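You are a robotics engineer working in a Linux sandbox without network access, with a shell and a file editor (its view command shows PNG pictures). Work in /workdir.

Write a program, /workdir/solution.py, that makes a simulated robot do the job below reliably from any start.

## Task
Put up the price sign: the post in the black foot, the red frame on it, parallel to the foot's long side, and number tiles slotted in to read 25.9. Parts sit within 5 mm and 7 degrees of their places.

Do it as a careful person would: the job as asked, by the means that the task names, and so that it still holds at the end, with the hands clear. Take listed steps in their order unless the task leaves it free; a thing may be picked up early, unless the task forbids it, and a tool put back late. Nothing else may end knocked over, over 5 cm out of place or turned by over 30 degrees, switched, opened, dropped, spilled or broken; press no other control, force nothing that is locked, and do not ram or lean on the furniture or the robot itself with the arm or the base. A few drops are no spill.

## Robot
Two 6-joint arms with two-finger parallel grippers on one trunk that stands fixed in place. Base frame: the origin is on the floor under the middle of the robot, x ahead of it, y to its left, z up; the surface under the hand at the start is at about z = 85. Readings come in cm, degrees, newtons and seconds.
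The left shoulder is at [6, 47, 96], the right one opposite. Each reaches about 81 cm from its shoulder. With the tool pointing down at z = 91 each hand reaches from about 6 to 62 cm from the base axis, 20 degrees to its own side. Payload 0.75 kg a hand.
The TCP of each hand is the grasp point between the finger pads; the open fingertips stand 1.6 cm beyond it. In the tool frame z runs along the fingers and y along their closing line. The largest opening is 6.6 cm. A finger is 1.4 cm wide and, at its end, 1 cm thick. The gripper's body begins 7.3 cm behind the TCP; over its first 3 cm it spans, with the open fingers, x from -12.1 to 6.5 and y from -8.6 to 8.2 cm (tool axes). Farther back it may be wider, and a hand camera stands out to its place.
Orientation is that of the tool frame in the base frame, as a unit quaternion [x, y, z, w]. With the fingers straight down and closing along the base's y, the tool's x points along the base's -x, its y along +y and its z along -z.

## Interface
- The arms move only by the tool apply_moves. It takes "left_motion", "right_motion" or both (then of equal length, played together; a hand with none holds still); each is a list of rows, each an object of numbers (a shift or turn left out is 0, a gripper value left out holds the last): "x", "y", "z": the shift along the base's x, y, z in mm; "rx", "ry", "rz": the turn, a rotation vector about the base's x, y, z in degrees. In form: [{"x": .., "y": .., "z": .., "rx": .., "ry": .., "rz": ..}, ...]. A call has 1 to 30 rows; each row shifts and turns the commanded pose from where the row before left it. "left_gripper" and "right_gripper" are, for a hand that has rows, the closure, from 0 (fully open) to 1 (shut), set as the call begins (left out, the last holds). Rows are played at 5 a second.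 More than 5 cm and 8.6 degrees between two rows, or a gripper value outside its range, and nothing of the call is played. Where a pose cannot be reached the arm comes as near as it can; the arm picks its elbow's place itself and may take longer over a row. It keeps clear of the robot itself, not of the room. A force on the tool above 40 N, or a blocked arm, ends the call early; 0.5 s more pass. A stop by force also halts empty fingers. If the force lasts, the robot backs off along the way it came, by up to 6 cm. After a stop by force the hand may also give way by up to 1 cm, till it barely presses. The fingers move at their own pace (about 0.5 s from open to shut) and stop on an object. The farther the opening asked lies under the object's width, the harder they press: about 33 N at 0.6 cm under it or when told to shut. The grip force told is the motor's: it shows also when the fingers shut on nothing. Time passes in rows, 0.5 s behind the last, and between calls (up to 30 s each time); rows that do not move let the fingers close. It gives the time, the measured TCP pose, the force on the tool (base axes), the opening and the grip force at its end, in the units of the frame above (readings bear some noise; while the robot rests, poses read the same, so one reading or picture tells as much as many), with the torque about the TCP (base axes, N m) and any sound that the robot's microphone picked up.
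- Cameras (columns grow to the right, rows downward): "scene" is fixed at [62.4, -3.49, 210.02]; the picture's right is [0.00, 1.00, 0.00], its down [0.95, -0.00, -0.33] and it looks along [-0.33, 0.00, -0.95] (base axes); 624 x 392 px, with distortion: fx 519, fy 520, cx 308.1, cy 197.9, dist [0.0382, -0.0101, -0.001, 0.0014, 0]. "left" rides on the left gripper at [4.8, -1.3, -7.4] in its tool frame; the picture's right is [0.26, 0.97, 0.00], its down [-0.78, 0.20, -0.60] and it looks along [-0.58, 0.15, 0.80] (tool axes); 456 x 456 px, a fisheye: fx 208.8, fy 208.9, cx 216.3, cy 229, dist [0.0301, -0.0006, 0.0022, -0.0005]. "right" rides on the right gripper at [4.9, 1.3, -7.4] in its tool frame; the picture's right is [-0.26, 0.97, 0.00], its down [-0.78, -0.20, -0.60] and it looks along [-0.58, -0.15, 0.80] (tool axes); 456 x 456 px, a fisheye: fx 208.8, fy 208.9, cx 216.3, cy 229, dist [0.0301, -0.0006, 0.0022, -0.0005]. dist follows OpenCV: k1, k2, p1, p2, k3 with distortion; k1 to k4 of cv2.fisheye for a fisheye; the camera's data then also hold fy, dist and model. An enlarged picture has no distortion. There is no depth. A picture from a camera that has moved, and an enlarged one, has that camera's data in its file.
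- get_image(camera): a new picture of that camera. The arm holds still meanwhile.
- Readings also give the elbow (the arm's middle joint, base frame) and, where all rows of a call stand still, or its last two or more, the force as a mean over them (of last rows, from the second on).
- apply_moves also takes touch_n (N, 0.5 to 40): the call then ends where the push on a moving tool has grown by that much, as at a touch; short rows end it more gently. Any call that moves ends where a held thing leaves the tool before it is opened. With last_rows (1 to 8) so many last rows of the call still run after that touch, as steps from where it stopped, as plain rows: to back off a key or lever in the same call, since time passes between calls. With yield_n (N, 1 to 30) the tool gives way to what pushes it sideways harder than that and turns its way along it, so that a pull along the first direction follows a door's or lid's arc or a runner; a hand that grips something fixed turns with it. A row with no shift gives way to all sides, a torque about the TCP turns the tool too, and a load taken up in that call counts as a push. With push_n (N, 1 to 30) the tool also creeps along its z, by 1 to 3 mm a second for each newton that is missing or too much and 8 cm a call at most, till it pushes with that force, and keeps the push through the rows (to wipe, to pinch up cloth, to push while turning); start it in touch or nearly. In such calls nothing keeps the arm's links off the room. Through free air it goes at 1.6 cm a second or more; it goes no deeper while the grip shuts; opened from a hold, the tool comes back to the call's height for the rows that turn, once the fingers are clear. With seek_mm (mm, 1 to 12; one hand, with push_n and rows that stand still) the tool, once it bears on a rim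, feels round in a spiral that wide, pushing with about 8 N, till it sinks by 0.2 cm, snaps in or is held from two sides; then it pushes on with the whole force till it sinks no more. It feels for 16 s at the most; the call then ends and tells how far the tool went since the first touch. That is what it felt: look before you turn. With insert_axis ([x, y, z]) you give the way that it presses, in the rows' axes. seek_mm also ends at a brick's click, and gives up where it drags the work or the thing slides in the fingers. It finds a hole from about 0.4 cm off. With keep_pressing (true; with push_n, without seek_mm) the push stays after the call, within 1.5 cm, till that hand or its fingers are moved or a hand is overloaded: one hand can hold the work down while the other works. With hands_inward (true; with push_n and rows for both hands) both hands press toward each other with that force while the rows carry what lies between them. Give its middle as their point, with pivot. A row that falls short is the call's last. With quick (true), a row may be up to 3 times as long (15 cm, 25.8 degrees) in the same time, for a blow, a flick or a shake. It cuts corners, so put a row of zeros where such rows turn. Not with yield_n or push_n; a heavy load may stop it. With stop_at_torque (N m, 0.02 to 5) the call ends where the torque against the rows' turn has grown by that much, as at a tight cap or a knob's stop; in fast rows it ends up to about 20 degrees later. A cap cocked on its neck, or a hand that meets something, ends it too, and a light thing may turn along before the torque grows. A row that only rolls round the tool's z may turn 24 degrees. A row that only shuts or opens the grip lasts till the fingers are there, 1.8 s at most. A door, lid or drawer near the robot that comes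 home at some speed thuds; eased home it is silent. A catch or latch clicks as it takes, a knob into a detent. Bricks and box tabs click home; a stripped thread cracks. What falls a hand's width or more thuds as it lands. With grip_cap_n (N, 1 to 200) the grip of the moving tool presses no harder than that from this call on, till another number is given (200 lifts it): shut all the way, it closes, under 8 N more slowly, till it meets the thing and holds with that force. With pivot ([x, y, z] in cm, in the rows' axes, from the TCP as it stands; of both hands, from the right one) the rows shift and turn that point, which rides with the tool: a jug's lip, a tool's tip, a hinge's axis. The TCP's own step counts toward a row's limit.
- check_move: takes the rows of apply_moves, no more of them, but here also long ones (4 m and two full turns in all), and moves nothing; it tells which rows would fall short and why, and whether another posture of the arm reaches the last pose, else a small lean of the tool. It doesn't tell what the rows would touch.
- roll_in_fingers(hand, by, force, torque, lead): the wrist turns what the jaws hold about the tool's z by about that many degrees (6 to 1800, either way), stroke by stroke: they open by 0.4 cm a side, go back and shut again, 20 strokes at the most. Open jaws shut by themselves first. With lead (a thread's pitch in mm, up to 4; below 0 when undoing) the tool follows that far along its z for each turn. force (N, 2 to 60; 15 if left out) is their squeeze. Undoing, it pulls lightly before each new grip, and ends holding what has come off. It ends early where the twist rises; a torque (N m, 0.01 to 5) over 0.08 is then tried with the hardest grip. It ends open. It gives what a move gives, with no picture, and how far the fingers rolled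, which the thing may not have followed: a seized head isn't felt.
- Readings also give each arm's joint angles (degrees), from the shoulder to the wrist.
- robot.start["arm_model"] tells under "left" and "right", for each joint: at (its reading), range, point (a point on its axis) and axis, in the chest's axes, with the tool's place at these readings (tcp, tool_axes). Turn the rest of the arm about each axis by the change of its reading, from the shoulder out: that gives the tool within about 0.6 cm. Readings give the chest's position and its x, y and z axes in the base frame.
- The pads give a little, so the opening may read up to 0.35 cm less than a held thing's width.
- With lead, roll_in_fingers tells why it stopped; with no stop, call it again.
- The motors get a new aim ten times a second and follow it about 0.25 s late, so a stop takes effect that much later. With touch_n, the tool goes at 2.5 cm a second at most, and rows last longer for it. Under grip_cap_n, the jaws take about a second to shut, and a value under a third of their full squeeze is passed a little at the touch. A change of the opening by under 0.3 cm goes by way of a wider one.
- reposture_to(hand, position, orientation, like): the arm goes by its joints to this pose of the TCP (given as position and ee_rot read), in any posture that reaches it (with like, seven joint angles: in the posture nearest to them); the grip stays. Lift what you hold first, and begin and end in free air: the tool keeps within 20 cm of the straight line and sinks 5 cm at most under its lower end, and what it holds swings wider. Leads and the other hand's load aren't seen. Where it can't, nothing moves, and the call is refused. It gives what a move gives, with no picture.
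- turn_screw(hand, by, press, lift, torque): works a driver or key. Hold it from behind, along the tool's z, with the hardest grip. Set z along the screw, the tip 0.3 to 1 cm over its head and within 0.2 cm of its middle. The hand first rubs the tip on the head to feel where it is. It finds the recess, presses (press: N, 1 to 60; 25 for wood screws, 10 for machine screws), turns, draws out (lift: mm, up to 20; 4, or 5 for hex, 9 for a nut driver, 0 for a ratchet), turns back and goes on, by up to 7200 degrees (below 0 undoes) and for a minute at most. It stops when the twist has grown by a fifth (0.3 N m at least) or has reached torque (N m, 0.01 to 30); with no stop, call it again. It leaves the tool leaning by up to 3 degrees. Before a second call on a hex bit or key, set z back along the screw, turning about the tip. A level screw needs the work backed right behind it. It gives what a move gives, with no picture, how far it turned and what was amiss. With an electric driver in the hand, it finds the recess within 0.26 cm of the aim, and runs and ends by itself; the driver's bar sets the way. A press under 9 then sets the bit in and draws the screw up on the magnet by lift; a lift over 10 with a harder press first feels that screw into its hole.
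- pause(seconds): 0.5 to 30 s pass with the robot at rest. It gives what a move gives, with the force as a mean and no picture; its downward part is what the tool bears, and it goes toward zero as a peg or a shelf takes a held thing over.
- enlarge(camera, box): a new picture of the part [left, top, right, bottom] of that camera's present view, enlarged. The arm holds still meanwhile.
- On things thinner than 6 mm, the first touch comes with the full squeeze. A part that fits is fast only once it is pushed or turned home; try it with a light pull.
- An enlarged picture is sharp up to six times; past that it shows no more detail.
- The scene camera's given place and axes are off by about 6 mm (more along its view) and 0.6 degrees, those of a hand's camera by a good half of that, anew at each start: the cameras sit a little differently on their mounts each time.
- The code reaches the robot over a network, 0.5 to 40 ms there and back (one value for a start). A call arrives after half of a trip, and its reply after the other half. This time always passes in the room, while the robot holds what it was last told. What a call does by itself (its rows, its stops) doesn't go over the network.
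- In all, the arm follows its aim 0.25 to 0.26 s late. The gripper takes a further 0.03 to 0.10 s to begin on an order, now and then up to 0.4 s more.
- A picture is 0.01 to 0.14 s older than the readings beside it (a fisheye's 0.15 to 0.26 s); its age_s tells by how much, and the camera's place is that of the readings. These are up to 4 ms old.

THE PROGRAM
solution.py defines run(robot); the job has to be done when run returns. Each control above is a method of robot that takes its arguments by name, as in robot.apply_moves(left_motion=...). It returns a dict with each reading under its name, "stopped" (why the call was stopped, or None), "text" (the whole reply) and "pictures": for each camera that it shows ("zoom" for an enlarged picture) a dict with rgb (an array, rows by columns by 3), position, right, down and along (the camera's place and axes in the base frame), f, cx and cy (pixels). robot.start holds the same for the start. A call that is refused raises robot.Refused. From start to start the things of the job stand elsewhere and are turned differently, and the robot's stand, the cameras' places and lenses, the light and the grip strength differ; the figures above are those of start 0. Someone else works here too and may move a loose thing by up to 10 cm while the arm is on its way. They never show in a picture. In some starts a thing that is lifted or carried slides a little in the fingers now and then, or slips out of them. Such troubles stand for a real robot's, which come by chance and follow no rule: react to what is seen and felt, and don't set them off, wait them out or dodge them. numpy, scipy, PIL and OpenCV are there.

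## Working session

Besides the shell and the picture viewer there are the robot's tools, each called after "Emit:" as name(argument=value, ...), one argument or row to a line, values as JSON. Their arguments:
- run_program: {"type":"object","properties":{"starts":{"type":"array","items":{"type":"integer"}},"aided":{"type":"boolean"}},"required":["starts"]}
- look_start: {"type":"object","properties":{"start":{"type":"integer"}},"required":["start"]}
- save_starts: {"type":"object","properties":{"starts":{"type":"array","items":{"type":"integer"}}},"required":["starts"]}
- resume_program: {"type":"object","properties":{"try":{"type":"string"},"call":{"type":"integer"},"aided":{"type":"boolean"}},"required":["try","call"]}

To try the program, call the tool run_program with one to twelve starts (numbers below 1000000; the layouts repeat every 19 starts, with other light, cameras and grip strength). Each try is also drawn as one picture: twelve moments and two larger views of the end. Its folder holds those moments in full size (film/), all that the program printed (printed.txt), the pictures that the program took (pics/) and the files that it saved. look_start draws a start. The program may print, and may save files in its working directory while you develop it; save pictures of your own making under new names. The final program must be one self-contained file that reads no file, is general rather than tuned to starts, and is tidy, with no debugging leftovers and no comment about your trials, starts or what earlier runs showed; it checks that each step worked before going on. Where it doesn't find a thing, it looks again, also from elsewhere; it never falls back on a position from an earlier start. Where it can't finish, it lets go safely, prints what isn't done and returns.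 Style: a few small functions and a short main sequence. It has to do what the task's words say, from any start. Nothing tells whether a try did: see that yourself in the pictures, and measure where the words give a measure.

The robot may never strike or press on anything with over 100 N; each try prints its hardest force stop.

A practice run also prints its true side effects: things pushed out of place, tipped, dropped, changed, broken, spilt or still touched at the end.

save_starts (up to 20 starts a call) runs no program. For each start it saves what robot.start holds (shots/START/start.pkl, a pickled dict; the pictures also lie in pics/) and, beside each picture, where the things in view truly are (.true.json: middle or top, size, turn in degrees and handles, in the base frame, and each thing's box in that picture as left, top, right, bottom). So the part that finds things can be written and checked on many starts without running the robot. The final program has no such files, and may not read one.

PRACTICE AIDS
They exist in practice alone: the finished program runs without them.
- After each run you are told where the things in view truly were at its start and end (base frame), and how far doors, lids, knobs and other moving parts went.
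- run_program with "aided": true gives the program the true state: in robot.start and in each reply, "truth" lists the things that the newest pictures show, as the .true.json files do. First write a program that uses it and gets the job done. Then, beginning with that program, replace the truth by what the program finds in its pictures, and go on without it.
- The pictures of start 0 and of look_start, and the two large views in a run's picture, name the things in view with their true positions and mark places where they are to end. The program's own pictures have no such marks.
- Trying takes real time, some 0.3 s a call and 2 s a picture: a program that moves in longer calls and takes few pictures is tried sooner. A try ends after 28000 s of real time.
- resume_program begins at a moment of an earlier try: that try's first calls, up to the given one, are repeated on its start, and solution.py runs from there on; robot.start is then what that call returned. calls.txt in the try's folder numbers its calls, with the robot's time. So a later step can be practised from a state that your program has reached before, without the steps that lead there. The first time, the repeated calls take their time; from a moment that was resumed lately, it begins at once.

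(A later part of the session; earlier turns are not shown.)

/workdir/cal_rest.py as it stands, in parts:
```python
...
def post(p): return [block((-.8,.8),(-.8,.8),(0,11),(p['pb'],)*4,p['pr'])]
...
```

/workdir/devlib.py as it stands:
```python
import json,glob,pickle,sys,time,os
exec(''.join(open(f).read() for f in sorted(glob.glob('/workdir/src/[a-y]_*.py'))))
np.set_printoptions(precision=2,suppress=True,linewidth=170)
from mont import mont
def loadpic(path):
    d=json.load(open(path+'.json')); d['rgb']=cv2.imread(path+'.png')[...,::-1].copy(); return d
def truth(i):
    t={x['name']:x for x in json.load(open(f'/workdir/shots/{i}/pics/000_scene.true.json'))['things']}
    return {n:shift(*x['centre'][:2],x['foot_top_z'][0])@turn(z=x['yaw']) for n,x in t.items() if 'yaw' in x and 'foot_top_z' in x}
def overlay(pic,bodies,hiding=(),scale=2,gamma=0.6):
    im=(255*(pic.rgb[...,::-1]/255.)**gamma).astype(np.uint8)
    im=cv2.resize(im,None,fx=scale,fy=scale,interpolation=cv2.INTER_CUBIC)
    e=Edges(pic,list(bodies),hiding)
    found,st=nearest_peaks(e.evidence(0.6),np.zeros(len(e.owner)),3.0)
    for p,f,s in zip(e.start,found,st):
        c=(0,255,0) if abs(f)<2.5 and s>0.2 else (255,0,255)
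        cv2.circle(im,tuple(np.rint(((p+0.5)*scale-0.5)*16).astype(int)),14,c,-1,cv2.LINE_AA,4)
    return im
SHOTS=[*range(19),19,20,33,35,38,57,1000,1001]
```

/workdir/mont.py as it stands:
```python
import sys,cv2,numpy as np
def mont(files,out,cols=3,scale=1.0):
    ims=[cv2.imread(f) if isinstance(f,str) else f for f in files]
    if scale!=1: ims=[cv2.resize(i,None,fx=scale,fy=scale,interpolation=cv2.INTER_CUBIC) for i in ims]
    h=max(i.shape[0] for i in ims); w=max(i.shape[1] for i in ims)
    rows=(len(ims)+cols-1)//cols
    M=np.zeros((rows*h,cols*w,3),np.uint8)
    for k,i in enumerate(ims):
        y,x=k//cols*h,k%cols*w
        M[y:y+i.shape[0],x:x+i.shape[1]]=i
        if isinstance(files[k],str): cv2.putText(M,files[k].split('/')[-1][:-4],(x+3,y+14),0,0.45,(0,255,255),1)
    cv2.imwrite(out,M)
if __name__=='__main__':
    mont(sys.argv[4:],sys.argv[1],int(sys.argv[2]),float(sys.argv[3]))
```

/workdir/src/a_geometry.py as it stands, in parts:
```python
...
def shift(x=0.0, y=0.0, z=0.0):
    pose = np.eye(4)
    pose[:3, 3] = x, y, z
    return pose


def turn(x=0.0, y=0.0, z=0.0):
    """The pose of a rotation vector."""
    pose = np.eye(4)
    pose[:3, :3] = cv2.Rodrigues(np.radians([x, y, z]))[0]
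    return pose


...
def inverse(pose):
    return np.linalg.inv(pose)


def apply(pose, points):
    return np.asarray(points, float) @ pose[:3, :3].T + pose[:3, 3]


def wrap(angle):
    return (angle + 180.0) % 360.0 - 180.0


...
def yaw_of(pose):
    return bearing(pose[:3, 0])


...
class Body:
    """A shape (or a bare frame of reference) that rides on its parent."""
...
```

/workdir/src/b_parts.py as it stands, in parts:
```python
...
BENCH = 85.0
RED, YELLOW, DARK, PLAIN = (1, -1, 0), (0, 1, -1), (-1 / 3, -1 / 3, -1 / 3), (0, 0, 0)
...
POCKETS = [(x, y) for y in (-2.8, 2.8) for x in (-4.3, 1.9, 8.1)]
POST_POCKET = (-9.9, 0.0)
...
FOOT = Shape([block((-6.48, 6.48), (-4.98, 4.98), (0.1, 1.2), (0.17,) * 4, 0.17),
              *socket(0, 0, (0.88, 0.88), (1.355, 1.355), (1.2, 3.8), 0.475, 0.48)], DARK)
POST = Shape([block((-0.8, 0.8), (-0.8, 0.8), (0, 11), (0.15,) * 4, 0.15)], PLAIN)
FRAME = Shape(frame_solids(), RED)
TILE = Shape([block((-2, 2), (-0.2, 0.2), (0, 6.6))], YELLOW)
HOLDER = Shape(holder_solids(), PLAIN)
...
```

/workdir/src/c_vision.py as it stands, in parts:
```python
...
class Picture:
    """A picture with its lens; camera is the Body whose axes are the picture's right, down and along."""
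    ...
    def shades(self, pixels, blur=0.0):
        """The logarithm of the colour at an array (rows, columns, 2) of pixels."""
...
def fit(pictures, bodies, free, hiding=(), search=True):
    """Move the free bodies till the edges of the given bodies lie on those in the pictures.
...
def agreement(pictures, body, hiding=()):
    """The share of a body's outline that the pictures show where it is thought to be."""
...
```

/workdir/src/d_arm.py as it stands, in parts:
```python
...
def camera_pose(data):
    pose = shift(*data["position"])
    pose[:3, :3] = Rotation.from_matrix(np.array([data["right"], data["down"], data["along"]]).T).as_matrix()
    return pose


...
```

Emit:
run_program(
  starts=[1,2,3,5,7,8,9,10,11,14],
  aided=true,
)

```text
start 1: the program ran to its end; ended at 14 s after 11 calls; force stops 0; side effects: none; picture: runs/013_start1/film.png
truly, at the start (base frame, cm): sign foot middle [39.3, -0.8, 86.9], turned 47.0 degrees; sign post middle [31.0, -16.5, 91.1], turned -85.0 degrees; price frame middle [39.1, 18.7, 88.8], turned -80.0 degrees; number two tile middle [29.6, -34.7, 88.9], turned -85.0 degrees; number five tile middle [34.2, -21.9, 88.9], turned -85.0 degrees; number nine tile middle [35.2, -34.2, 88.9], turned -85.0 degrees; number eight tile middle [28.6, -22.3, 88.9], turned -85.0 degrees; number four tile middle [34.7, -28.0, 88.9], turned -85.0 degrees; number one tile middle [29.1, -28.5, 88.9], turned -85.0 degrees; tile holder middle [31.8, -26.3, 86.2], turned -85.0 degrees; power switch middle [52.7, 20.5, 90.0], turned to 10.0 degrees (shut -10.0, open 10.0); clear key middle [57.5, 18.0, 89.9], slid to -0.0 (shut 0.0, open 0.3); print key middle [57.5, 23.0, 89.9], slid to -0.0 (shut 0.0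, open 0.3); right-foot cream plush mule middle [67.0, -17.6, 88.8], turned -87.0 degrees; left bench drawer middle [42.2, -21.2, 69.1], slid to 0.0 (shut 0.0, open 38.0); left-foot cream plush mule middle [67.0, -29.9, 88.7], turned -93.0 degrees
truly, at the end (base frame, cm): sign foot middle [39.3, -0.8, 86.9], turned 47.0 degrees; sign post middle [31.0, -16.5, 91.1], turned -85.0 degrees; price frame middle [39.1, 18.7, 88.8], turned -80.0 degrees; number two tile middle [29.6, -34.7, 88.9], turned -85.0 degrees; number five tile middle [34.2, -21.9, 88.9], turned -85.0 degrees; number nine tile middle [35.2, -34.2, 88.9], turned -85.0 degrees; number one tile middle [29.1, -28.5, 88.9], turned -85.0 degrees; number eight tile middle [28.6, -22.3, 88.9], turned -85.0 degrees; number four tile middle [34.7, -28.0, 88.9], turned -85.0 degrees; tile holder middle [31.8, -26.3, 86.2], turned -85.0 degrees; left bench drawer middle [42.2, -21.2, 69.1], slid to 0.0 (shut 0.0, open 38.0); left-foot cream plush mule middle [67.0, -29.9, 88.7], turned -93.0 degrees
truly, parts that move: power switch turns from -10 (shut) to 10 (open) degrees: 10 at the start, 10 to 10 on the way, 10 at the end; clear key slides from 0 (shut) to 3 (open) mm: -0 at the start, -0 to -0 on the way, -0 at the end; print key slides from 0 (shut) to 3 (open) mm: -0 at the start, -0 to -0 on the way, -0 at the end; left bench drawer slides from 0 (shut) to 380 (open) mm: 0 at the start, 0 to 0 on the way, 0 at the end
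0.30085047312727264

start 2: the program ran to its end; ended at 14 s after 11 calls; force stops 0; side effects: none; picture: runs/013_start2/film.png
truly, at the start (base frame, cm): sign foot middle [38.8, 0.5, 86.9], turned 86.0 degrees; sign post middle [36.9, -15.0, 91.1], turned -82.0 degrees; price frame middle [39.4, 22.1, 88.8], turned -47.0 degrees; number two tile middle [36.7, -33.2, 88.9], turned -82.0 degrees; number five tile middle [40.5, -20.1, 88.9], turned -82.0 degrees; number nine tile middle [42.2, -32.4, 88.9], turned -82.0 degrees; number eight tile middle [34.9, -20.9, 88.9], turned -82.0 degrees; number one tile middle [35.8, -27.1, 88.9], turned -82.0 degrees; power switch middle [52.7, 25.5, 90.0], turned to 10.0 degrees (shut -10.0, open 10.0); number four tile middle [41.4, -26.3, 88.9], turned -82.0 degrees; tile holder middle [38.3, -24.7, 86.2], turned -82.0 degrees; clear key middle [57.5, 23.0, 89.9], slid to -0.0 (shut 0.0, open 0.3); print key middle [57.5, 28.0, 89.9], slid to -0.0 (shut 0.0, open 0.3); price station middle [66.5, 16.5, 95.7], turned -90.0 degrees; left bench drawer middle [42.2, -16.2, 69.1], slid to 0.0 (shut 0.0, open 38.0); right-foot cream plush mule middle [67.0, -12.6, 88.8], turned -87.0 degrees
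truly, at the end (base frame, cm): sign foot middle [38.8, 0.5, 86.9], turned 86.0 degrees; sign post middle [36.9, -15.0, 91.1], turned -82.0 degrees; price frame middle [39.4, 22.1, 88.8], turned -47.0 degrees; number two tile middle [36.7, -33.2, 88.9], turned -82.0 degrees; number five tile middle [40.5, -20.1, 88.9], turned -82.0 degrees; number nine tile middle [42.2, -32.4, 88.9], turned -82.0 degrees; number one tile middle [35.8, -27.1, 88.9], turned -82.0 degrees; number eight tile middle [34.9, -20.9, 88.9], turned -82.0 degrees; number four tile middle [41.4, -26.3, 88.9], turned -82.0 degrees; tile holder middle [38.3, -24.7, 86.2], turned -82.0 degrees; left bench drawer middle [42.2, -16.2, 69.1], slid to 0.0 (shut 0.0, open 38.0); left-foot cream plush mule middle [67.0, -24.9, 88.7], turned -93.0 degrees; right-foot cream plush mule middle [67.0, -12.6, 88.8], turned -87.0 degrees; left-foot grey fur-lined slipper middle [67.0, -39.6, 89.5], turned -73.0 degrees; power switch middle [52.7, 25.5, 90.0], turned to 10.0 degrees (shut -10.0, open 10.0)
truly, parts that move: power switch turns from -10 (shut) to 10 (open) degrees: 10 at the start, 10 to 10 on the way, 10 at the end; clear key slides from 0 (shut) to 3 (open) mm: -0 at the start, -0 to -0 on the way, -0 at the end; print key slides from 0 (shut) to 3 (open) mm: -0 at the start, -0 to -0 on the way, -0 at the end; left bench drawer slides from 0 (shut) to 380 (open) mm: 0 at the start, 0 to 0 on the way, 0 at the end
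0.06078274462593107

start 3: the program ran to its end; ended at 14 s after 11 calls; force stops 0; side effects: none; picture: runs/013_start3/film.png
truly, at the start (base frame, cm): sign foot middle [35.0, -7.7, 86.9], turned -164.0 degrees; sign post middle [43.8, -26.6, 91.1], turned -101.0 degrees; price frame middle [39.9, 7.6, 88.8], turned 28.0 degrees; number two tile middle [37.5, -43.7, 88.9], turned -101.0 degrees; number five tile middle [45.4, -32.7, 88.9], turned -101.0 degrees; number nine tile middle [43.0, -44.8, 88.9], turned -101.0 degrees; number eight tile middle [40.0, -31.6, 88.9], turned -101.0 degrees; number one tile middle [38.7, -37.6, 88.9], turned -101.0 degrees; number four tile middle [44.2, -38.7, 88.9], turned -101.0 degrees; tile holder middle [41.9, -36.2, 86.2], turned -101.0 degrees; power switch middle [52.7, 10.5, 90.0], turned to 10.0 degrees (shut -10.0, open 10.0); clear key middle [57.5, 8.0, 89.9], slid to -0.0 (shut 0.0, open 0.3); print key middle [57.5, 13.0, 89.9], slid to -0.0 (shut 0.0, open 0.3); right-foot cream plush mule middle [67.0, -27.6, 88.8], turned -87.0 degrees; left-foot cream plush mule middle [67.0, -39.9, 88.7], turned -93.0 degrees; price station middle [66.5, 1.5, 95.7], turned -90.0 degrees
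truly, at the end (base frame, cm): sign foot middle [35.0, -7.7, 86.9], turned -164.0 degrees; sign post middle [43.8, -26.6, 91.1], turned -101.0 degrees; price frame middle [39.9, 7.6, 88.8], turned 28.0 degrees; number two tile middle [37.5, -43.7, 88.9], turned -101.0 degrees; number five tile middle [45.4, -32.7, 88.9], turned -101.0 degrees; number nine tile middle [43.0, -44.8, 88.9], turned -101.0 degrees; number one tile middle [38.7, -37.6, 88.9], turned -101.0 degrees; number eight tile middle [40.0, -31.6, 88.9], turned -101.0 degrees; number four tile middle [44.2, -38.7, 88.9], turned -101.0 degrees; tile holder middle [41.9, -36.2, 86.2], turned -101.0 degrees; left-foot cream plush mule middle [67.0, -39.9, 88.7], turned -93.0 degrees; left bench drawer middle [42.2, -31.2, 69.1], slid to 0.0 (shut 0.0, open 38.0); right-foot cream plush mule middle [67.0, -27.6, 88.8], turned -87.0 degrees; left-foot grey fur-lined slipper middle [67.0, -54.6, 89.5], turned -73.0 degrees
truly, parts that move: power switch turns from -10 (shut) to 10 (open) degrees: 10 at the start, 10 to 10 on the way, 10 at the end; clear key slides from 0 (shut) to 3 (open) mm: -0 at the start, -0 to -0 on the way, -0 at the end; print key slides from 0 (shut) to 3 (open) mm: -0 at the start, -0 to -0 on the way, -0 at the end; left bench drawer slides from 0 (shut) to 380 (open) mm: 0 at the start, 0 to 0 on the way, 0 at the end
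0.15447169370270508

start 5: the program ran to its end; ended at 14 s after 11 calls; force stops 0; side effects: none; picture: runs/013_start5/film.png
truly, at the start (base frame, cm): sign foot middle [31.7, -2.5, 86.9], turned 173.0 degrees; sign post middle [38.5, -19.3, 91.1], turned -86.0 degrees; price frame middle [43.1, 3.1, 88.8], turned -91.0 degrees; number two tile middle [37.1, -37.5, 88.9], turned -86.0 degrees; number five tile middle [41.7, -24.7, 88.9], turned -86.0 degrees; number nine tile middle [42.6, -37.0, 88.9], turned -86.0 degrees; number eight tile middle [36.1, -25.1, 88.9], turned -86.0 degrees; number one tile middle [36.6, -31.3, 88.9], turned -86.0 degrees; power switch middle [52.7, 15.5, 90.0], turned to 10.0 degrees (shut -10.0, open 10.0); number four tile middle [42.2, -30.9, 88.9], turned -86.0 degrees; tile holder middle [39.2, -29.1, 86.2], turned -86.0 degrees; clear key middle [57.5, 13.0, 89.9], slid to -0.0 (shut 0.0, open 0.3); print key middle [57.5, 18.0, 89.9], slid to -0.0 (shut 0.0, open 0.3); price station middle [66.5, 6.5, 95.7], turned -90.0 degrees
truly, at the end (base frame, cm): sign foot middle [31.7, -2.5, 86.9], turned 173.0 degrees; sign post middle [38.5, -19.3, 91.1], turned -86.0 degrees; price frame middle [43.1, 3.1, 88.8], turned -91.0 degrees; number two tile middle [37.1, -37.5, 88.9], turned -86.0 degrees; number five tile middle [41.7, -24.7, 88.9], turned -86.0 degrees; number nine tile middle [42.6, -37.0, 88.9], turned -86.0 degrees; number one tile middle [36.6, -31.3, 88.9], turned -86.0 degrees; number eight tile middle [36.1, -25.1, 88.9], turned -86.0 degrees; number four tile middle [42.2, -30.9, 88.9], turned -86.0 degrees; tile holder middle [39.2, -29.1, 86.2], turned -86.0 degrees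; left bench drawer middle [42.2, -26.2, 69.1], slid to 0.0 (shut 0.0, open 38.0); left-foot cream plush mule middle [67.0, -34.9, 88.7], turned -93.0 degrees; right-foot cream plush mule middle [67.0, -22.6, 88.8], turned -87.0 degrees; left-foot grey fur-lined slipper middle [67.0, -49.6, 89.5], turned -73.0 degrees
truly, parts that move: power switch turns from -10 (shut) to 10 (open) degrees: 10 at the start, 10 to 10 on the way, 10 at the end; clear key slides from 0 (shut) to 3 (open) mm: -0 at the start, -0 to -0 on the way, -0 at the end; print key slides from 0 (shut) to 3 (open) mm: -0 at the start, -0 to -0 on the way, -0 at the end; left bench drawer slides from 0 (shut) to 380 (open) mm: 0 at the start, 0 to 0 on the way, 0 at the end
0.19286780313030824

start 7: the program ran to its end; ended at 14 s after 11 calls; force stops 0; side effects: none; picture: runs/013_start7/film.png
truly, at the start (base frame, cm): sign foot middle [31.6, 3.8, 86.9], turned -27.0 degrees; sign post middle [39.9, -17.6, 91.1], turned -97.0 degrees; price frame middle [44.6, -1.8, 88.8], turned -102.0 degrees; number two tile middle [34.9, -35.1, 88.9], turned -97.0 degrees; number five tile middle [42.0, -23.5, 88.9], turned -97.0 degrees; number nine tile middle [40.5, -35.8, 88.9], turned -97.0 degrees; number eight tile middle [36.4, -22.8, 88.9], turned -97.0 degrees; number one tile middle [35.7, -29.0, 88.9], turned -97.0 degrees; number four tile middle [41.2, -29.6, 88.9], turned -97.0 degrees; tile holder middle [38.7, -27.3, 86.2], turned -97.0 degrees; power switch middle [52.7, 15.5, 90.0], turned to 10.0 degrees (shut -10.0, open 10.0); clear key middle [57.5, 13.0, 89.9], slid to -0.0 (shut 0.0, open 0.3); print key middle [57.5, 18.0, 89.9], slid to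 -0.0 (shut 0.0, open 0.3); right-foot cream plush mule middle [67.0, -22.6, 88.8], turned -87.0 degrees; left bench drawer middle [42.2, -26.2, 69.1], slid to 0.0 (shut 0.0, open 38.0); price station middle [66.5, 6.5, 95.7], turned -90.0 degrees
truly, at the end (base frame, cm): sign foot middle [31.6, 3.8, 86.9], turned -27.0 degrees; sign post middle [39.9, -17.6, 91.1], turned -97.0 degrees; price frame middle [44.6, -1.8, 88.8], turned -102.0 degrees; number two tile middle [34.9, -35.1, 88.9], turned -97.0 degrees; number five tile middle [42.0, -23.5, 88.9], turned -97.0 degrees; number nine tile middle [40.5, -35.8, 88.9], turned -97.0 degrees; number one tile middle [35.7, -29.0, 88.9], turned -97.0 degrees; number eight tile middle [36.4, -22.8, 88.9], turned -97.0 degrees; number four tile middle [41.2, -29.6, 88.9], turned -97.0 degrees; tile holder middle [38.7, -27.3, 86.2], turned -97.0 degrees; left bench drawer middle [42.2, -26.2, 69.1], slid to 0.0 (shut 0.0, open 38.0); right-foot cream plush mule middle [67.0, -22.6, 88.8], turned -87.0 degrees; left-foot cream plush mule middle [67.0, -34.9, 88.7], turned -93.0 degrees
truly, parts that move: power switch turns from -10 (shut) to 10 (open) degrees: 10 at the start, 10 to 10 on the way, 10 at the end; clear key slides from 0 (shut) to 3 (open) mm: -0 at the start, -0 to -0 on the way, -0 at the end; print key slides from 0 (shut) to 3 (open) mm: -0 at the start, -0 to -0 on the way, -0 at the end; left bench drawer slides from 0 (shut) to 380 (open) mm: 0 at the start, 0 to 0 on the way, 0 at the end
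0.0

start 8: the program ran to its end; ended at 14 s after 11 calls; force stops 0; side effects: none; picture: runs/013_start8/film.png
truly, at the start (base frame, cm): sign foot middle [45.5, 5.8, 86.9], turned 84.0 degrees; sign post middle [40.4, -9.1, 91.1], turned -87.0 degrees; price frame middle [49.4, 21.9, 88.8], turned 168.0 degrees; number two tile middle [38.4, -27.3, 88.9], turned -87.0 degrees; number five tile middle [43.4, -14.6, 88.9], turned -87.0 degrees; number nine tile middle [44.0, -27.0, 88.9], turned -87.0 degrees; number eight tile middle [37.8, -14.9, 88.9], turned -87.0 degrees; number one tile middle [38.1, -21.1, 88.9], turned -87.0 degrees; tile holder middle [40.8, -18.9, 86.2], turned -87.0 degrees; number four tile middle [43.7, -20.8, 88.9], turned -87.0 degrees; power switch middle [62.7, 30.5, 90.0], turned to 10.0 degrees (shut -10.0, open 10.0); clear key middle [67.5, 28.0, 89.9], slid to -0.0 (shut 0.0, open 0.3); print key middle [67.5, 33.0, 89.9], slid to -0.0 (shut 0.0, open 0.3); left bench drawer middle [52.2, -11.2, 69.1], slid to 0.0 (shut 0.0, open 38.0)
truly, at the end (base frame, cm): sign foot middle [45.5, 5.8, 86.9], turned 84.0 degrees; sign post middle [40.4, -9.1, 91.1], turned -87.0 degrees; price frame middle [49.4, 21.9, 88.8], turned 168.0 degrees; number two tile middle [38.4, -27.3, 88.9], turned -87.0 degrees; number five tile middle [43.4, -14.6, 88.9], turned -87.0 degrees; number nine tile middle [44.0, -27.0, 88.9], turned -87.0 degrees; number one tile middle [38.1, -21.1, 88.9], turned -87.0 degrees; number eight tile middle [37.8, -14.9, 88.9], turned -87.0 degrees; number four tile middle [43.7, -20.8, 88.9], turned -87.0 degrees; tile holder middle [40.8, -18.9, 86.2], turned -87.0 degrees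; left bench drawer middle [52.2, -11.2, 69.1], slid to 0.0 (shut 0.0, open 38.0)
truly, parts that move: power switch turns from -10 (shut) to 10 (open) degrees: 10 at the start, 10 to 10 on the way, 10 at the end; clear key slides from 0 (shut) to 3 (open) mm: -0 at the start, -0 to -0 on the way, -0 at the end; print key slides from 0 (shut) to 3 (open) mm: -0 at the start, -0 to -0 on the way, -0 at the end; left bench drawer slides from 0 (shut) to 380 (open) mm: 0 at the start, 0 to 0 on the way, 0 at the end
0.0

start 9: the program ran to its end; ended at 14 s after 11 calls; force stops 0; side effects: none; picture: runs/013_start9/film.png
truly, at the start (base frame, cm): sign foot middle [31.6, 8.2, 86.9], turned -79.0 degrees; sign post middle [35.0, -10.7, 91.1], turned -68.0 degrees; price frame middle [44.5, 3.3, 88.8], turned -102.0 degrees; number two tile middle [39.3, -28.4, 88.9], turned -68.0 degrees; number five tile middle [39.8, -14.8, 88.9], turned -68.0 degrees; number nine tile middle [44.4, -26.3, 88.9], turned -68.0 degrees; number eight tile middle [34.6, -16.9, 88.9], turned -68.0 degrees; number one tile middle [36.9, -22.7, 88.9], turned -68.0 degrees; number four tile middle [42.1, -20.5, 88.9], turned -68.0 degrees; tile holder middle [38.7, -19.7, 86.2], turned -68.0 degrees; left bench drawer middle [42.2, -11.2, 69.1], slid to 0.0 (shut 0.0, open 38.0); left-foot cream plush mule middle [67.0, -19.9, 88.7], turned -93.0 degrees; right-foot cream plush mule middle [67.0, -7.6, 88.8], turned -87.0 degrees; power switch middle [52.7, 30.5, 90.0], turned to 10.0 degrees (shut -10.0, open 10.0); clear key middle [57.5, 28.0, 89.9], slid to -0.0 (shut 0.0, open 0.3); print key middle [57.5, 33.0, 89.9], slid to -0.0 (shut 0.0, open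 0.3)
truly, at the end (base frame, cm): sign foot middle [31.6, 8.2, 86.9], turned -79.0 degrees; sign post middle [35.0, -10.7, 91.1], turned -68.0 degrees; price frame middle [44.5, 3.3, 88.8], turned -102.0 degrees; number two tile middle [39.3, -28.4, 88.9], turned -68.0 degrees; number five tile middle [39.8, -14.8, 88.9], turned -68.0 degrees; number nine tile middle [44.4, -26.3, 88.9], turned -68.0 degrees; number one tile middle [36.9, -22.7, 88.9], turned -68.0 degrees; number eight tile middle [34.6, -16.9, 88.9], turned -68.0 degrees; number four tile middle [42.1, -20.5, 88.9], turned -68.0 degrees; tile holder middle [38.7, -19.7, 86.2], turned -68.0 degrees; left-foot cream plush mule middle [67.0, -19.9, 88.7], turned -93.0 degrees; left bench drawer middle [42.2, -11.2, 69.1], slid to 0.0 (shut 0.0, open 38.0); left-foot grey fur-lined slipper middle [67.0, -34.6, 89.5], turned -73.0 degrees; right-foot cream plush mule middle [67.0, -7.6, 88.8], turned -87.0 degrees; power switch middle [52.7, 30.5, 90.0], turned to 10.0 degrees (shut -10.0, open 10.0); print key middle [57.5, 33.0, 89.9], slid to -0.0 (shut 0.0, open 0.3)
truly, parts that move: left bench drawer slides from 0 (shut) to 380 (open) mm: 0 at the start, 0 to 0 on the way, 0 at the end; power switch turns from -10 (shut) to 10 (open) degrees: 10 at the start, 10 to 10 on the way, 10 at the end; clear key slides from 0 (shut) to 3 (open) mm: -0 at the start, -0 to -0 on the way, -0 at the end; print key slides from 0 (shut) to 3 (open) mm: -0 at the start, -0 to -0 on the way, -0 at the end
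0.0

start 10: the program ran to its end; ended at 15 s after 11 calls; force stops 0; side effects: none; picture: runs/013_start10/film.png
truly, at the start (base frame, cm): sign foot middle [37.7, 1.8, 86.9], turned 145.0 degrees; sign post middle [33.2, -13.4, 91.1], turned -85.0 degrees; price frame middle [37.5, 21.2, 88.8], turned 4.0 degrees; number two tile middle [32.0, -31.5, 88.9], turned -85.0 degrees; number five tile middle [36.4, -18.7, 88.9], turned -85.0 degrees; number nine tile middle [37.5, -31.0, 88.9], turned -85.0 degrees; number eight tile middle [30.9, -19.2, 88.9], turned -85.0 degrees; number one tile middle [31.4, -25.4, 88.9], turned -85.0 degrees; number four tile middle [37.0, -24.9, 88.9], turned -85.0 degrees; tile holder middle [34.0, -23.1, 86.2], turned -85.0 degrees; power switch middle [52.7, 25.5, 90.0], turned to 10.0 degrees (shut -10.0, open 10.0); clear key middle [57.5, 23.0, 89.9], slid to -0.0 (shut 0.0, open 0.3); print key middle [57.5, 28.0, 89.9], slid to -0.0 (shut 0.0, open 0.3); left bench drawer middle [42.2, -16.2, 69.1], slid to 0.0 (shut 0.0, open 38.0); price station middle [66.5, 16.5, 95.7], turned -90.0 degrees; right-foot cream plush mule middle [67.0, -12.6, 88.8], turned -87.0 degrees
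truly, at the end (base frame, cm): sign foot middle [37.7, 1.8, 86.9], turned 145.0 degrees; sign post middle [33.2, -13.4, 91.1], turned -85.0 degrees; price frame middle [37.5, 21.2, 88.8], turned 4.0 degrees; number two tile middle [32.0, -31.5, 88.9], turned -85.0 degrees; number five tile middle [36.4, -18.7, 88.9], turned -85.0 degrees; number nine tile middle [37.5, -31.0, 88.9], turned -85.0 degrees; number one tile middle [31.4, -25.4, 88.9], turned -85.0 degrees; number eight tile middle [30.9, -19.2, 88.9], turned -85.0 degrees; number four tile middle [37.0, -24.9, 88.9], turned -85.0 degrees; tile holder middle [34.0, -23.1, 86.2], turned -85.0 degrees; left bench drawer middle [42.2, -16.2, 69.1], slid to 0.0 (shut 0.0, open 38.0); power switch middle [52.7, 25.5, 90.0], turned to 10.0 degrees (shut -10.0, open 10.0); left-foot cream plush mule middle [67.0, -25.0, 88.7], turned -93.0 degrees
truly, parts that move: power switch turns from -10 (shut) to 10 (open) degrees: 10 at the start, 10 to 10 on the way, 10 at the end; clear key slides from 0 (shut) to 3 (open) mm: -0 at the start, -0 to -0 on the way, -0 at the end; print key slides from 0 (shut) to 3 (open) mm: -0 at the start, -0 to -0 on the way, -0 at the end; left bench drawer slides from 0 (shut) to 380 (open) mm: 0 at the start, 0 to 0 on the way, 0 at the end
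0.051970173494514785

start 11: the program ran to its end; ended at 14 s after 11 calls; force stops 0; side effects: none; picture: runs/013_start11/film.png
truly, at the start (base frame, cm): sign foot middle [45.9, -7.1, 86.9], turned 97.0 degrees; sign post middle [51.8, -23.2, 91.1], turned -106.0 degrees; price frame middle [47.0, 13.7, 88.8], turned 149.0 degrees; number two tile middle [44.0, -39.7, 88.9], turned -106.0 degrees; number five tile middle [52.9, -29.4, 88.9], turned -106.0 degrees; number nine tile middle [49.4, -41.3, 88.9], turned -106.0 degrees; power switch middle [62.7, 15.5, 90.0], turned to 10.0 degrees (shut -10.0, open 10.0); number eight tile middle [47.5, -27.8, 88.9], turned -106.0 degrees; clear key middle [67.5, 13.0, 89.9], slid to -0.0 (shut 0.0, open 0.3); print key middle [67.5, 18.0, 89.9], slid to -0.0 (shut 0.0, open 0.3)
truly, at the end (base frame, cm): sign foot middle [45.9, -7.1, 86.9], turned 97.0 degrees; sign post middle [51.8, -23.2, 91.1], turned -106.0 degrees; price frame middle [47.0, 13.7, 88.8], turned 149.0 degrees; number two tile middle [44.0, -39.7, 88.9], turned -106.0 degrees; number five tile middle [52.9, -29.4, 88.9], turned -106.0 degrees; number nine tile middle [49.4, -41.3, 88.9], turned -106.0 degrees; number one tile middle [45.8, -33.8, 88.9], turned -106.0 degrees; number eight tile middle [47.5, -27.8, 88.9], turned -106.0 degrees; number four tile middle [51.1, -35.4, 88.9], turned -106.0 degrees; tile holder middle [49.0, -32.6, 86.2], turned -106.0 degrees; left bench drawer middle [52.2, -26.2, 69.1], slid to 0.0 (shut 0.0, open 38.0); left-foot cream plush mule middle [77.0, -34.9, 88.7], turned -93.0 degrees; right-foot cream plush mule middle [77.0, -22.6, 88.8], turned -87.0 degrees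; left-foot grey fur-lined slipper middle [77.0, -49.6, 89.5], turned -73.0 degrees
truly, parts that move: power switch turns from -10 (shut) to 10 (open) degrees: 10 at the start, 10 to 10 on the way, 10 at the end; clear key slides from 0 (shut) to 3 (open) mm: -0 at the start, -0 to -0 on the way, -0 at the end; print key slides from 0 (shut) to 3 (open) mm: -0 at the start, -0 to -0 on the way, -0 at the end; left bench drawer slides from 0 (shut) to 380 (open) mm: 0 at the start, 0 to 0 on the way, 0 at the end
0.0

start 14: the program crashed; ended at 9 s after 6 calls; force stops 0; side effects: none; picture: runs/013_start14/film.png
truly, at the start (base frame, cm): sign foot middle [49.1, 10.0, 86.9], turned 154.0 degrees; sign post middle [47.4, -5.3, 91.1], turned -105.0 degrees; price frame middle [37.6, 11.6, 88.8], turned 86.0 degrees; number two tile middle [39.9, -21.9, 88.9], turned -105.0 degrees; number five tile middle [48.6, -11.4, 88.9], turned -105.0 degrees; number nine tile middle [45.3, -23.4, 88.9], turned -105.0 degrees; number eight tile middle [43.2, -9.9, 88.9], turned -105.0 degrees; number one tile middle [41.6, -15.9, 88.9], turned -105.0 degrees; number four tile middle [47.0, -17.4, 88.9], turned -105.0 degrees; tile holder middle [44.8, -14.7, 86.2], turned -105.0 degrees; power switch middle [62.7, 30.5, 90.0], turned to 10.0 degrees (shut -10.0, open 10.0); clear key middle [67.5, 28.0, 89.9], slid to -0.0 (shut 0.0, open 0.3); print key middle [67.5, 33.0, 89.9], slid to -0.0 (shut 0.0, open 0.3)
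truly, at the end (base frame, cm): sign foot middle [49.1, 10.0, 86.9], turned 154.0 degrees; sign post middle [47.4, -5.3, 91.1], turned -105.0 degrees; price frame middle [37.6, 11.6, 88.8], turned 86.0 degrees; number two tile middle [39.9, -21.9, 88.9], turned -105.0 degrees; number five tile middle [48.6, -11.4, 88.9], turned -105.0 degrees; number nine tile middle [45.3, -23.4, 88.9], turned -105.0 degrees; number one tile middle [41.6, -15.9, 88.9], turned -105.0 degrees
truly, parts that move: power switch turns from -10 (shut) to 10 (open) degrees: 10 at the start, 10 to 10 on the way, 10 at the end; clear key slides from 0 (shut) to 3 (open) mm: -0 at the start, -0 to -0 on the way, -0 at the end; print key slides from 0 (shut) to 3 (open) mm: -0 at the start, -0 to -0 on the way, -0 at the end
Traceback (most recent call last):
  File "solution.py", line 583, in run
    c=sh.corners; D[n]=S.zoom(apply(P[n],np.vstack([c*1.25,c+[0,0,8*(sh is HOLDER)]]))).data
                                    ~^^^
KeyError: 'tile holder'
```

```bash
cd /workdir && python - <<'E'
import pickle,cv2,numpy as np
from mont import mont
ims=[]
for i in (1,5,9,11):
    D=pickle.load(open(f'runs/013_start{i}/d.pkl','rb'))
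    for k in ('hand','handzoom','tile holder'):
        im=D[k]['rgb'][...,::-1]; print(im.shape)
        ims.append(cv2.resize(im,None,fx=400/max(im.shape),fy=400/max(im.shape),interpolation=cv2.INTER_AREA))
mont(ims,'tmp/m.png',3)
E
```

```text
(456, 456, 3)
(456, 456, 3)
(388, 624, 3)
(456, 456, 3)
(456, 456, 3)
(388, 624, 3)
(456, 456, 3)
(456, 456, 3)
(388, 624, 3)
(456, 456, 3)
(456, 456, 3)
(388, 624, 3)
```

View /workdir/tmp/m.png

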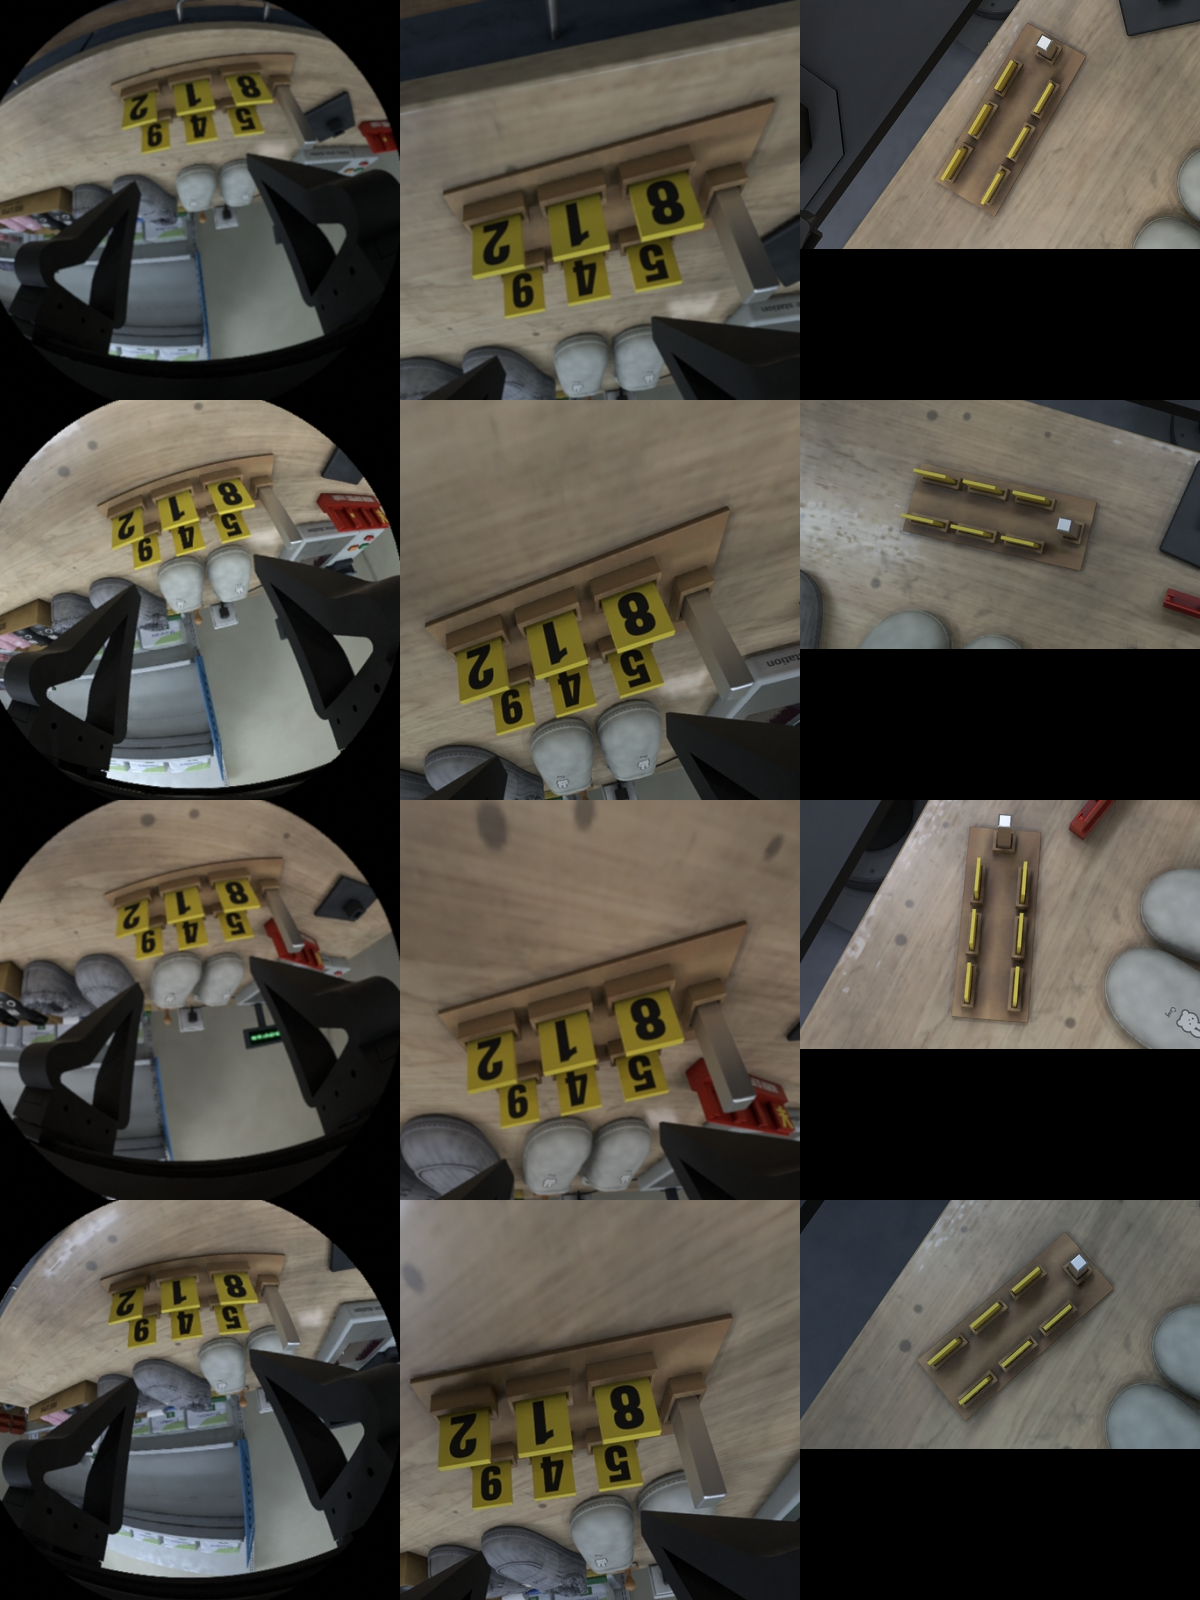

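```bash
cd /workdir && cat > src/e_find.py <<'E'


# ---------------------------------------------------------------- finding parts on the bench

CELL = 0.4
AREA = np.stack(np.meshgrid(np.arange(10, 80, CELL), np.arange(-60, 55, CELL), indexing="ij"), -1)


def likeness(shades, colour):
    """How much logarithmic colours look red, yellow or black beside those of the bench, 0 to 1."""
    light = shades.sum(axis=-1)
    red, green, blue = np.moveaxis(shades - np.median(shades[light > np.median(light)], axis=0), -1, 0)
    if np.allclose(colour, RED):
        return np.clip((red - green - 0.2) / 0.4, 0, 1)
    if np.allclose(colour, YELLOW):
        return np.clip((2.5 * green - 1.5 * red - blue) / 0.6, 0, 1)
    return np.clip((blue - 2 * red - 0.3) / 0.6, 0, 1) * (red - green < 0.2)


def likely_pose(picture, root, bodies):
    """The best place on the bench for root, by the colours of the bodies that it carries."""
    layers = []
    for shape in (FOOT, FRAME, TILE):
        corners = np.array([apply(inverse(root.world) @ body.world, shape.corners)
                            for body in bodies if body.shape is shape])
        if len(corners):
            height = BENCH + corners[..., 2].min() + {FOOT: 1.0, FRAME: 3.5, TILE: 5.0}[shape]
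            pixels = picture.pixels(np.c_[AREA.reshape(-1, 2), np.full(AREA[..., 0].size, height)])
            layer = likeness(picture.shades(pixels.reshape(AREA.shape)), shape.colour)
            layers.append((cv2.GaussianBlur(layer, (0, 0), 0.8), corners))
    yaws = np.arange(0, 360, 4)
    scores = np.zeros((len(yaws), *AREA.shape[:2]))
    for score, yaw in zip(scores, yaws):
        for layer, corners in layers:
            inside = np.zeros((81, 81), np.uint8)
            for outline in np.rint(apply(turn(z=yaw), corners)[..., 1::-1] / CELL + 40).astype(np.int32):
                cv2.fillConvexPoly(inside, cv2.convexHull(outline), 1)
            ring = (cv2.distanceTransform(1 - inside, cv2.DIST_L2, 3) < 2 / CELL) & (inside == 0)
            score += cv2.filter2D(layer, -1, inside / inside.sum() - ring / ring.sum())
    turned, row, column = np.unravel_index(scores.argmax(), scores.shape)
    return shift(*AREA[row, column], BENCH) @ turn(z=yaws[turned])
E
cat > t_find.py <<'E'
from devlib import *
def cases():
    for i in (1,2,3,5,7,8,9,10,11):
        D=pickle.load(open(f'runs/013_start{i}/d.pkl','rb')); yield f'p{i}',D['scene'],D['P'],D
    for i in SHOTS:
        yield i,pickle.load(open(f'shots/{i}/start.pkl','rb'))['pictures']['scene'],truth(i),None
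for i,d,T,D in cases():
    cam=Body('c',pose=camera_pose(d)); pic=Picture(d,cam)
    foot,frame,holder=Body('f',FOOT),Body('f',FRAME),Body('h',HOLDER)
    tiles=[Body('t',TILE,holder,shift(x,y,0.6)) for x,y in POCKETS]; post=Body('p',POST,holder,shift(*POST_POCKET,0.6))
    T['tile holder']=T['sign post']@inverse(post.pose)
    out=[];t0=time.time()
    for root,bs,n in ((foot,[foot],'sign foot'),(frame,[frame],'price frame'),(holder,[holder,post,*tiles],'tile holder')):
        P=likely_pose(pic,root,bs)
        tr=T[n]
        if root is holder and abs(wrap(yaw_of(P)-yaw_of(tr)))>90: P=P@shift(x=3.8)@turn(z=180)
        if root is frame and abs(wrap(yaw_of(P)-yaw_of(tr)))>90: P=P@turn(z=180)
        err=lambda P:'%5.1f %5.1f %4.0f'%(*(P-tr)[:2,3],wrap(2*(yaw_of(P)-yaw_of(tr)))/2)
        out.append(err(P))
        if D:
            z=[Picture(D[n],cam)]; ag=[]
            for Q in ([P@shift(x=3.8*(root is holder))@turn(z=180)] if root is not foot else [])+[P]:
                root.pose=Q; fit(z,bs,{root:[1,1,0,0,0,4]}); ag.append(agreement(z,root,bs))
            out[-1]+=' > '+err(root.pose)+' '+'/'.join('%.2f'%a for a in ag)
    print(i,' | '.join(out),'%.1fs'%(time.time()-t0))
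E
python t_find.py
```

```text
p1   0.3   0.8    1 >   0.4   0.7    0 0.37 |   0.5   0.1   -0 >   0.4   0.5   -0 0.58/0.57 |   0.5   0.9    1 >   0.4   1.0   -0 0.72/0.94 4.1s
p2   0.4  -1.3    2 >   0.6  -1.4    1 0.97 |   0.2  -1.3   -1 >   0.4  -1.5    1 0.46/0.95 |   0.9  -1.6    2 >   0.9  -1.4    1 0.71/0.93 4.2s
p3  -0.2   1.3    0 >  -0.2   1.1   -0 0.65 |  -0.7   0.8    0 >  -0.3   1.0   -1 0.46/0.68 |  -0.3   1.5    1 >  -0.3   1.4   -1 0.63/0.91 4.3s
p5  -0.5  -1.1    3 >  -0.8  -0.8   -0 0.61 |  -1.1  -0.7   -1 >  -1.0  -0.8   -0 0.87/0.86 |  -0.8  -0.6    2 >  -0.9  -0.6    0 0.72/0.91 3.9s
p7   1.2  -1.4   -1 >   1.2  -1.5   -0 0.68 |   1.0  -1.8   -2 >   1.2  -1.5   -0 0.69/0.85 |   0.9  -1.4    1 >   1.2  -1.5    0 0.81/0.95 3.7s
p8  -0.7  -0.6    0 >  -0.5  -0.7    0 0.64 |  -1.0  -1.1    0 >  -0.7  -1.0   -0 0.85/0.75 |  -0.7  -0.4   -1 >  -0.6  -0.5   -0 0.66/0.92 3.8s
p9  -0.4  -0.6   -1 >  -0.5  -0.5    0 0.85 |  -0.5  -0.5   -2 >  -0.6  -0.5   -1 0.91/0.93 |  -0.5  -0.2    0 >  -0.6  -0.3    0 0.76/0.87 3.4s
p10   0.3  -1.0   -1 >   0.3  -0.8    0 0.99 |   0.5  -0.4    0 >   0.2  -0.6   -0 0.36/1.00 |   0.3  -1.1    1 >   0.3  -1.0    0 0.74/0.97 3.8s
p11   1.3   0.7   -1 >   1.4   0.8    0 0.98 |   1.0   0.7   -1 >   1.1   1.0    0 0.63/0.98 |   1.3   0.7    2 >   1.4   0.6   -0 0.72/0.95 3.8s
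0   0.6   0.8   -2 |   0.5   0.6   -3 |   0.5   0.7   -0 2.0s
1   0.3   0.8   -3 |   0.5  -0.3   -0 |   0.1   1.2    1 2.1s
2   0.8  -1.3   -2 |   1.0  -2.1   -1 |   0.9  -1.6    2 2.2s
3  -0.2   1.3    0 |  -0.7   0.8    0 |  -0.3   1.5    1 2.1s
4  -0.9  -0.8   -3 |  -1.4  -0.4   -3 |  -0.5  -0.7   -1 1.5s
5  -0.5  -0.7    3 |  -1.1  -0.7   -1 |  -0.8  -0.6    2 1.7s
6  -0.1   0.1   -1 |   0.0  -0.4   -1 |  -0.1   0.4    1 2.4s
7   1.6  -1.4    7 |   1.4  -0.6   -2 |   0.9  -1.4    1 2.4s
8  -0.7  -1.0    0 |  -1.0  -1.1    0 |  -0.7  -0.4   -1 2.4s
9  -0.4  -0.6   -1 |  -0.5  -0.5   -2 |  -0.7  -0.1    0 2.3s
10   1.9  -3.4  -69 |   0.5  -0.4    4 |  -0.1  -1.0    1 2.4s
11   1.3   0.7   -1 |   1.0   0.7   -1 |   1.3   0.7    2 2.4s
12  -0.8  -0.5    1 |  -1.1  -0.8   -5 |  -0.6  -0.7    0 2.1s
13   0.3  -0.3    2 |   0.2  -0.1    1 |   0.5   0.2    2 2.0s
14   0.5  -0.0    2 |   0.4  -0.4    2 |   0.4   0.1    1 1.7s
15   0.2  -0.0    0 |   0.0  -0.9    2 |   0.0  -0.3    2 1.7s
16  -1.1  -1.2   -1 |  -0.9  -0.9    0 |  -0.8  -1.2   -2 1.5s
17   0.2   1.4    2 |  -0.3   0.8   -3 |   0.1   1.4   -1 1.6s
18   0.2  -1.0   -2 |   2.5  -0.4    2 |   0.2  -0.5   -1 1.6s
19   0.6  -0.8    2 |   0.5  -0.2   -3 |   0.9  -0.9   -0 1.5s
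20  -0.1  -0.4    1 |  -0.3  -0.3   -0 |   0.1  -0.3    1 1.7s
33  -1.2  -0.0    2 |  -1.2   0.4    2 |  -1.5   0.1    1 2.0s
35  -0.3  -0.4   -1 |  -0.1  -0.1    0 |  -0.8  -0.4   -2 2.3s
38  -0.2  -1.2    2 |   0.5  -1.0    5 |  -0.3  -0.9   -0 1.9s
57   0.2   0.4    2 |   0.1   0.6   -7 |   0.4   0.3   -0 2.3s
1000   0.4   0.7    1 |   0.1   0.4   -5 |   0.6   0.3    0 2.2s
1001  -0.1  -0.3    2 |  -0.6  -0.9    1 |  -0.3  -0.2    2 2.2s
```

```bash
cd /workdir && cat > t2.py <<'E'
from devlib import *
ims=[]
for i in (1,5):
    D=pickle.load(open(f'runs/013_start{i}/d.pkl','rb')); cam=Body('c',pose=camera_pose(D['scene'])); pic=Picture(D['scene'],cam)
    for sh,n in ((FOOT,'sign foot'),(FRAME,'price frame')):
        b=Body('f',sh); b.pose=likely_pose(pic,b,[b])
        if abs(wrap(yaw_of(b.pose)-yaw_of(D['P'][n])))>90: b.pose=b.pose@turn(z=180)
        z=[Picture(D[n],cam)]; fit(z,[b],{b:[1,1,0,0,0,4]}); ims.append(overlay(z[0],[b],scale=2)[:,250:1000])
mont(ims,'tmp/m.png',2)
E
python t2.py
```

```text
(no output)
```

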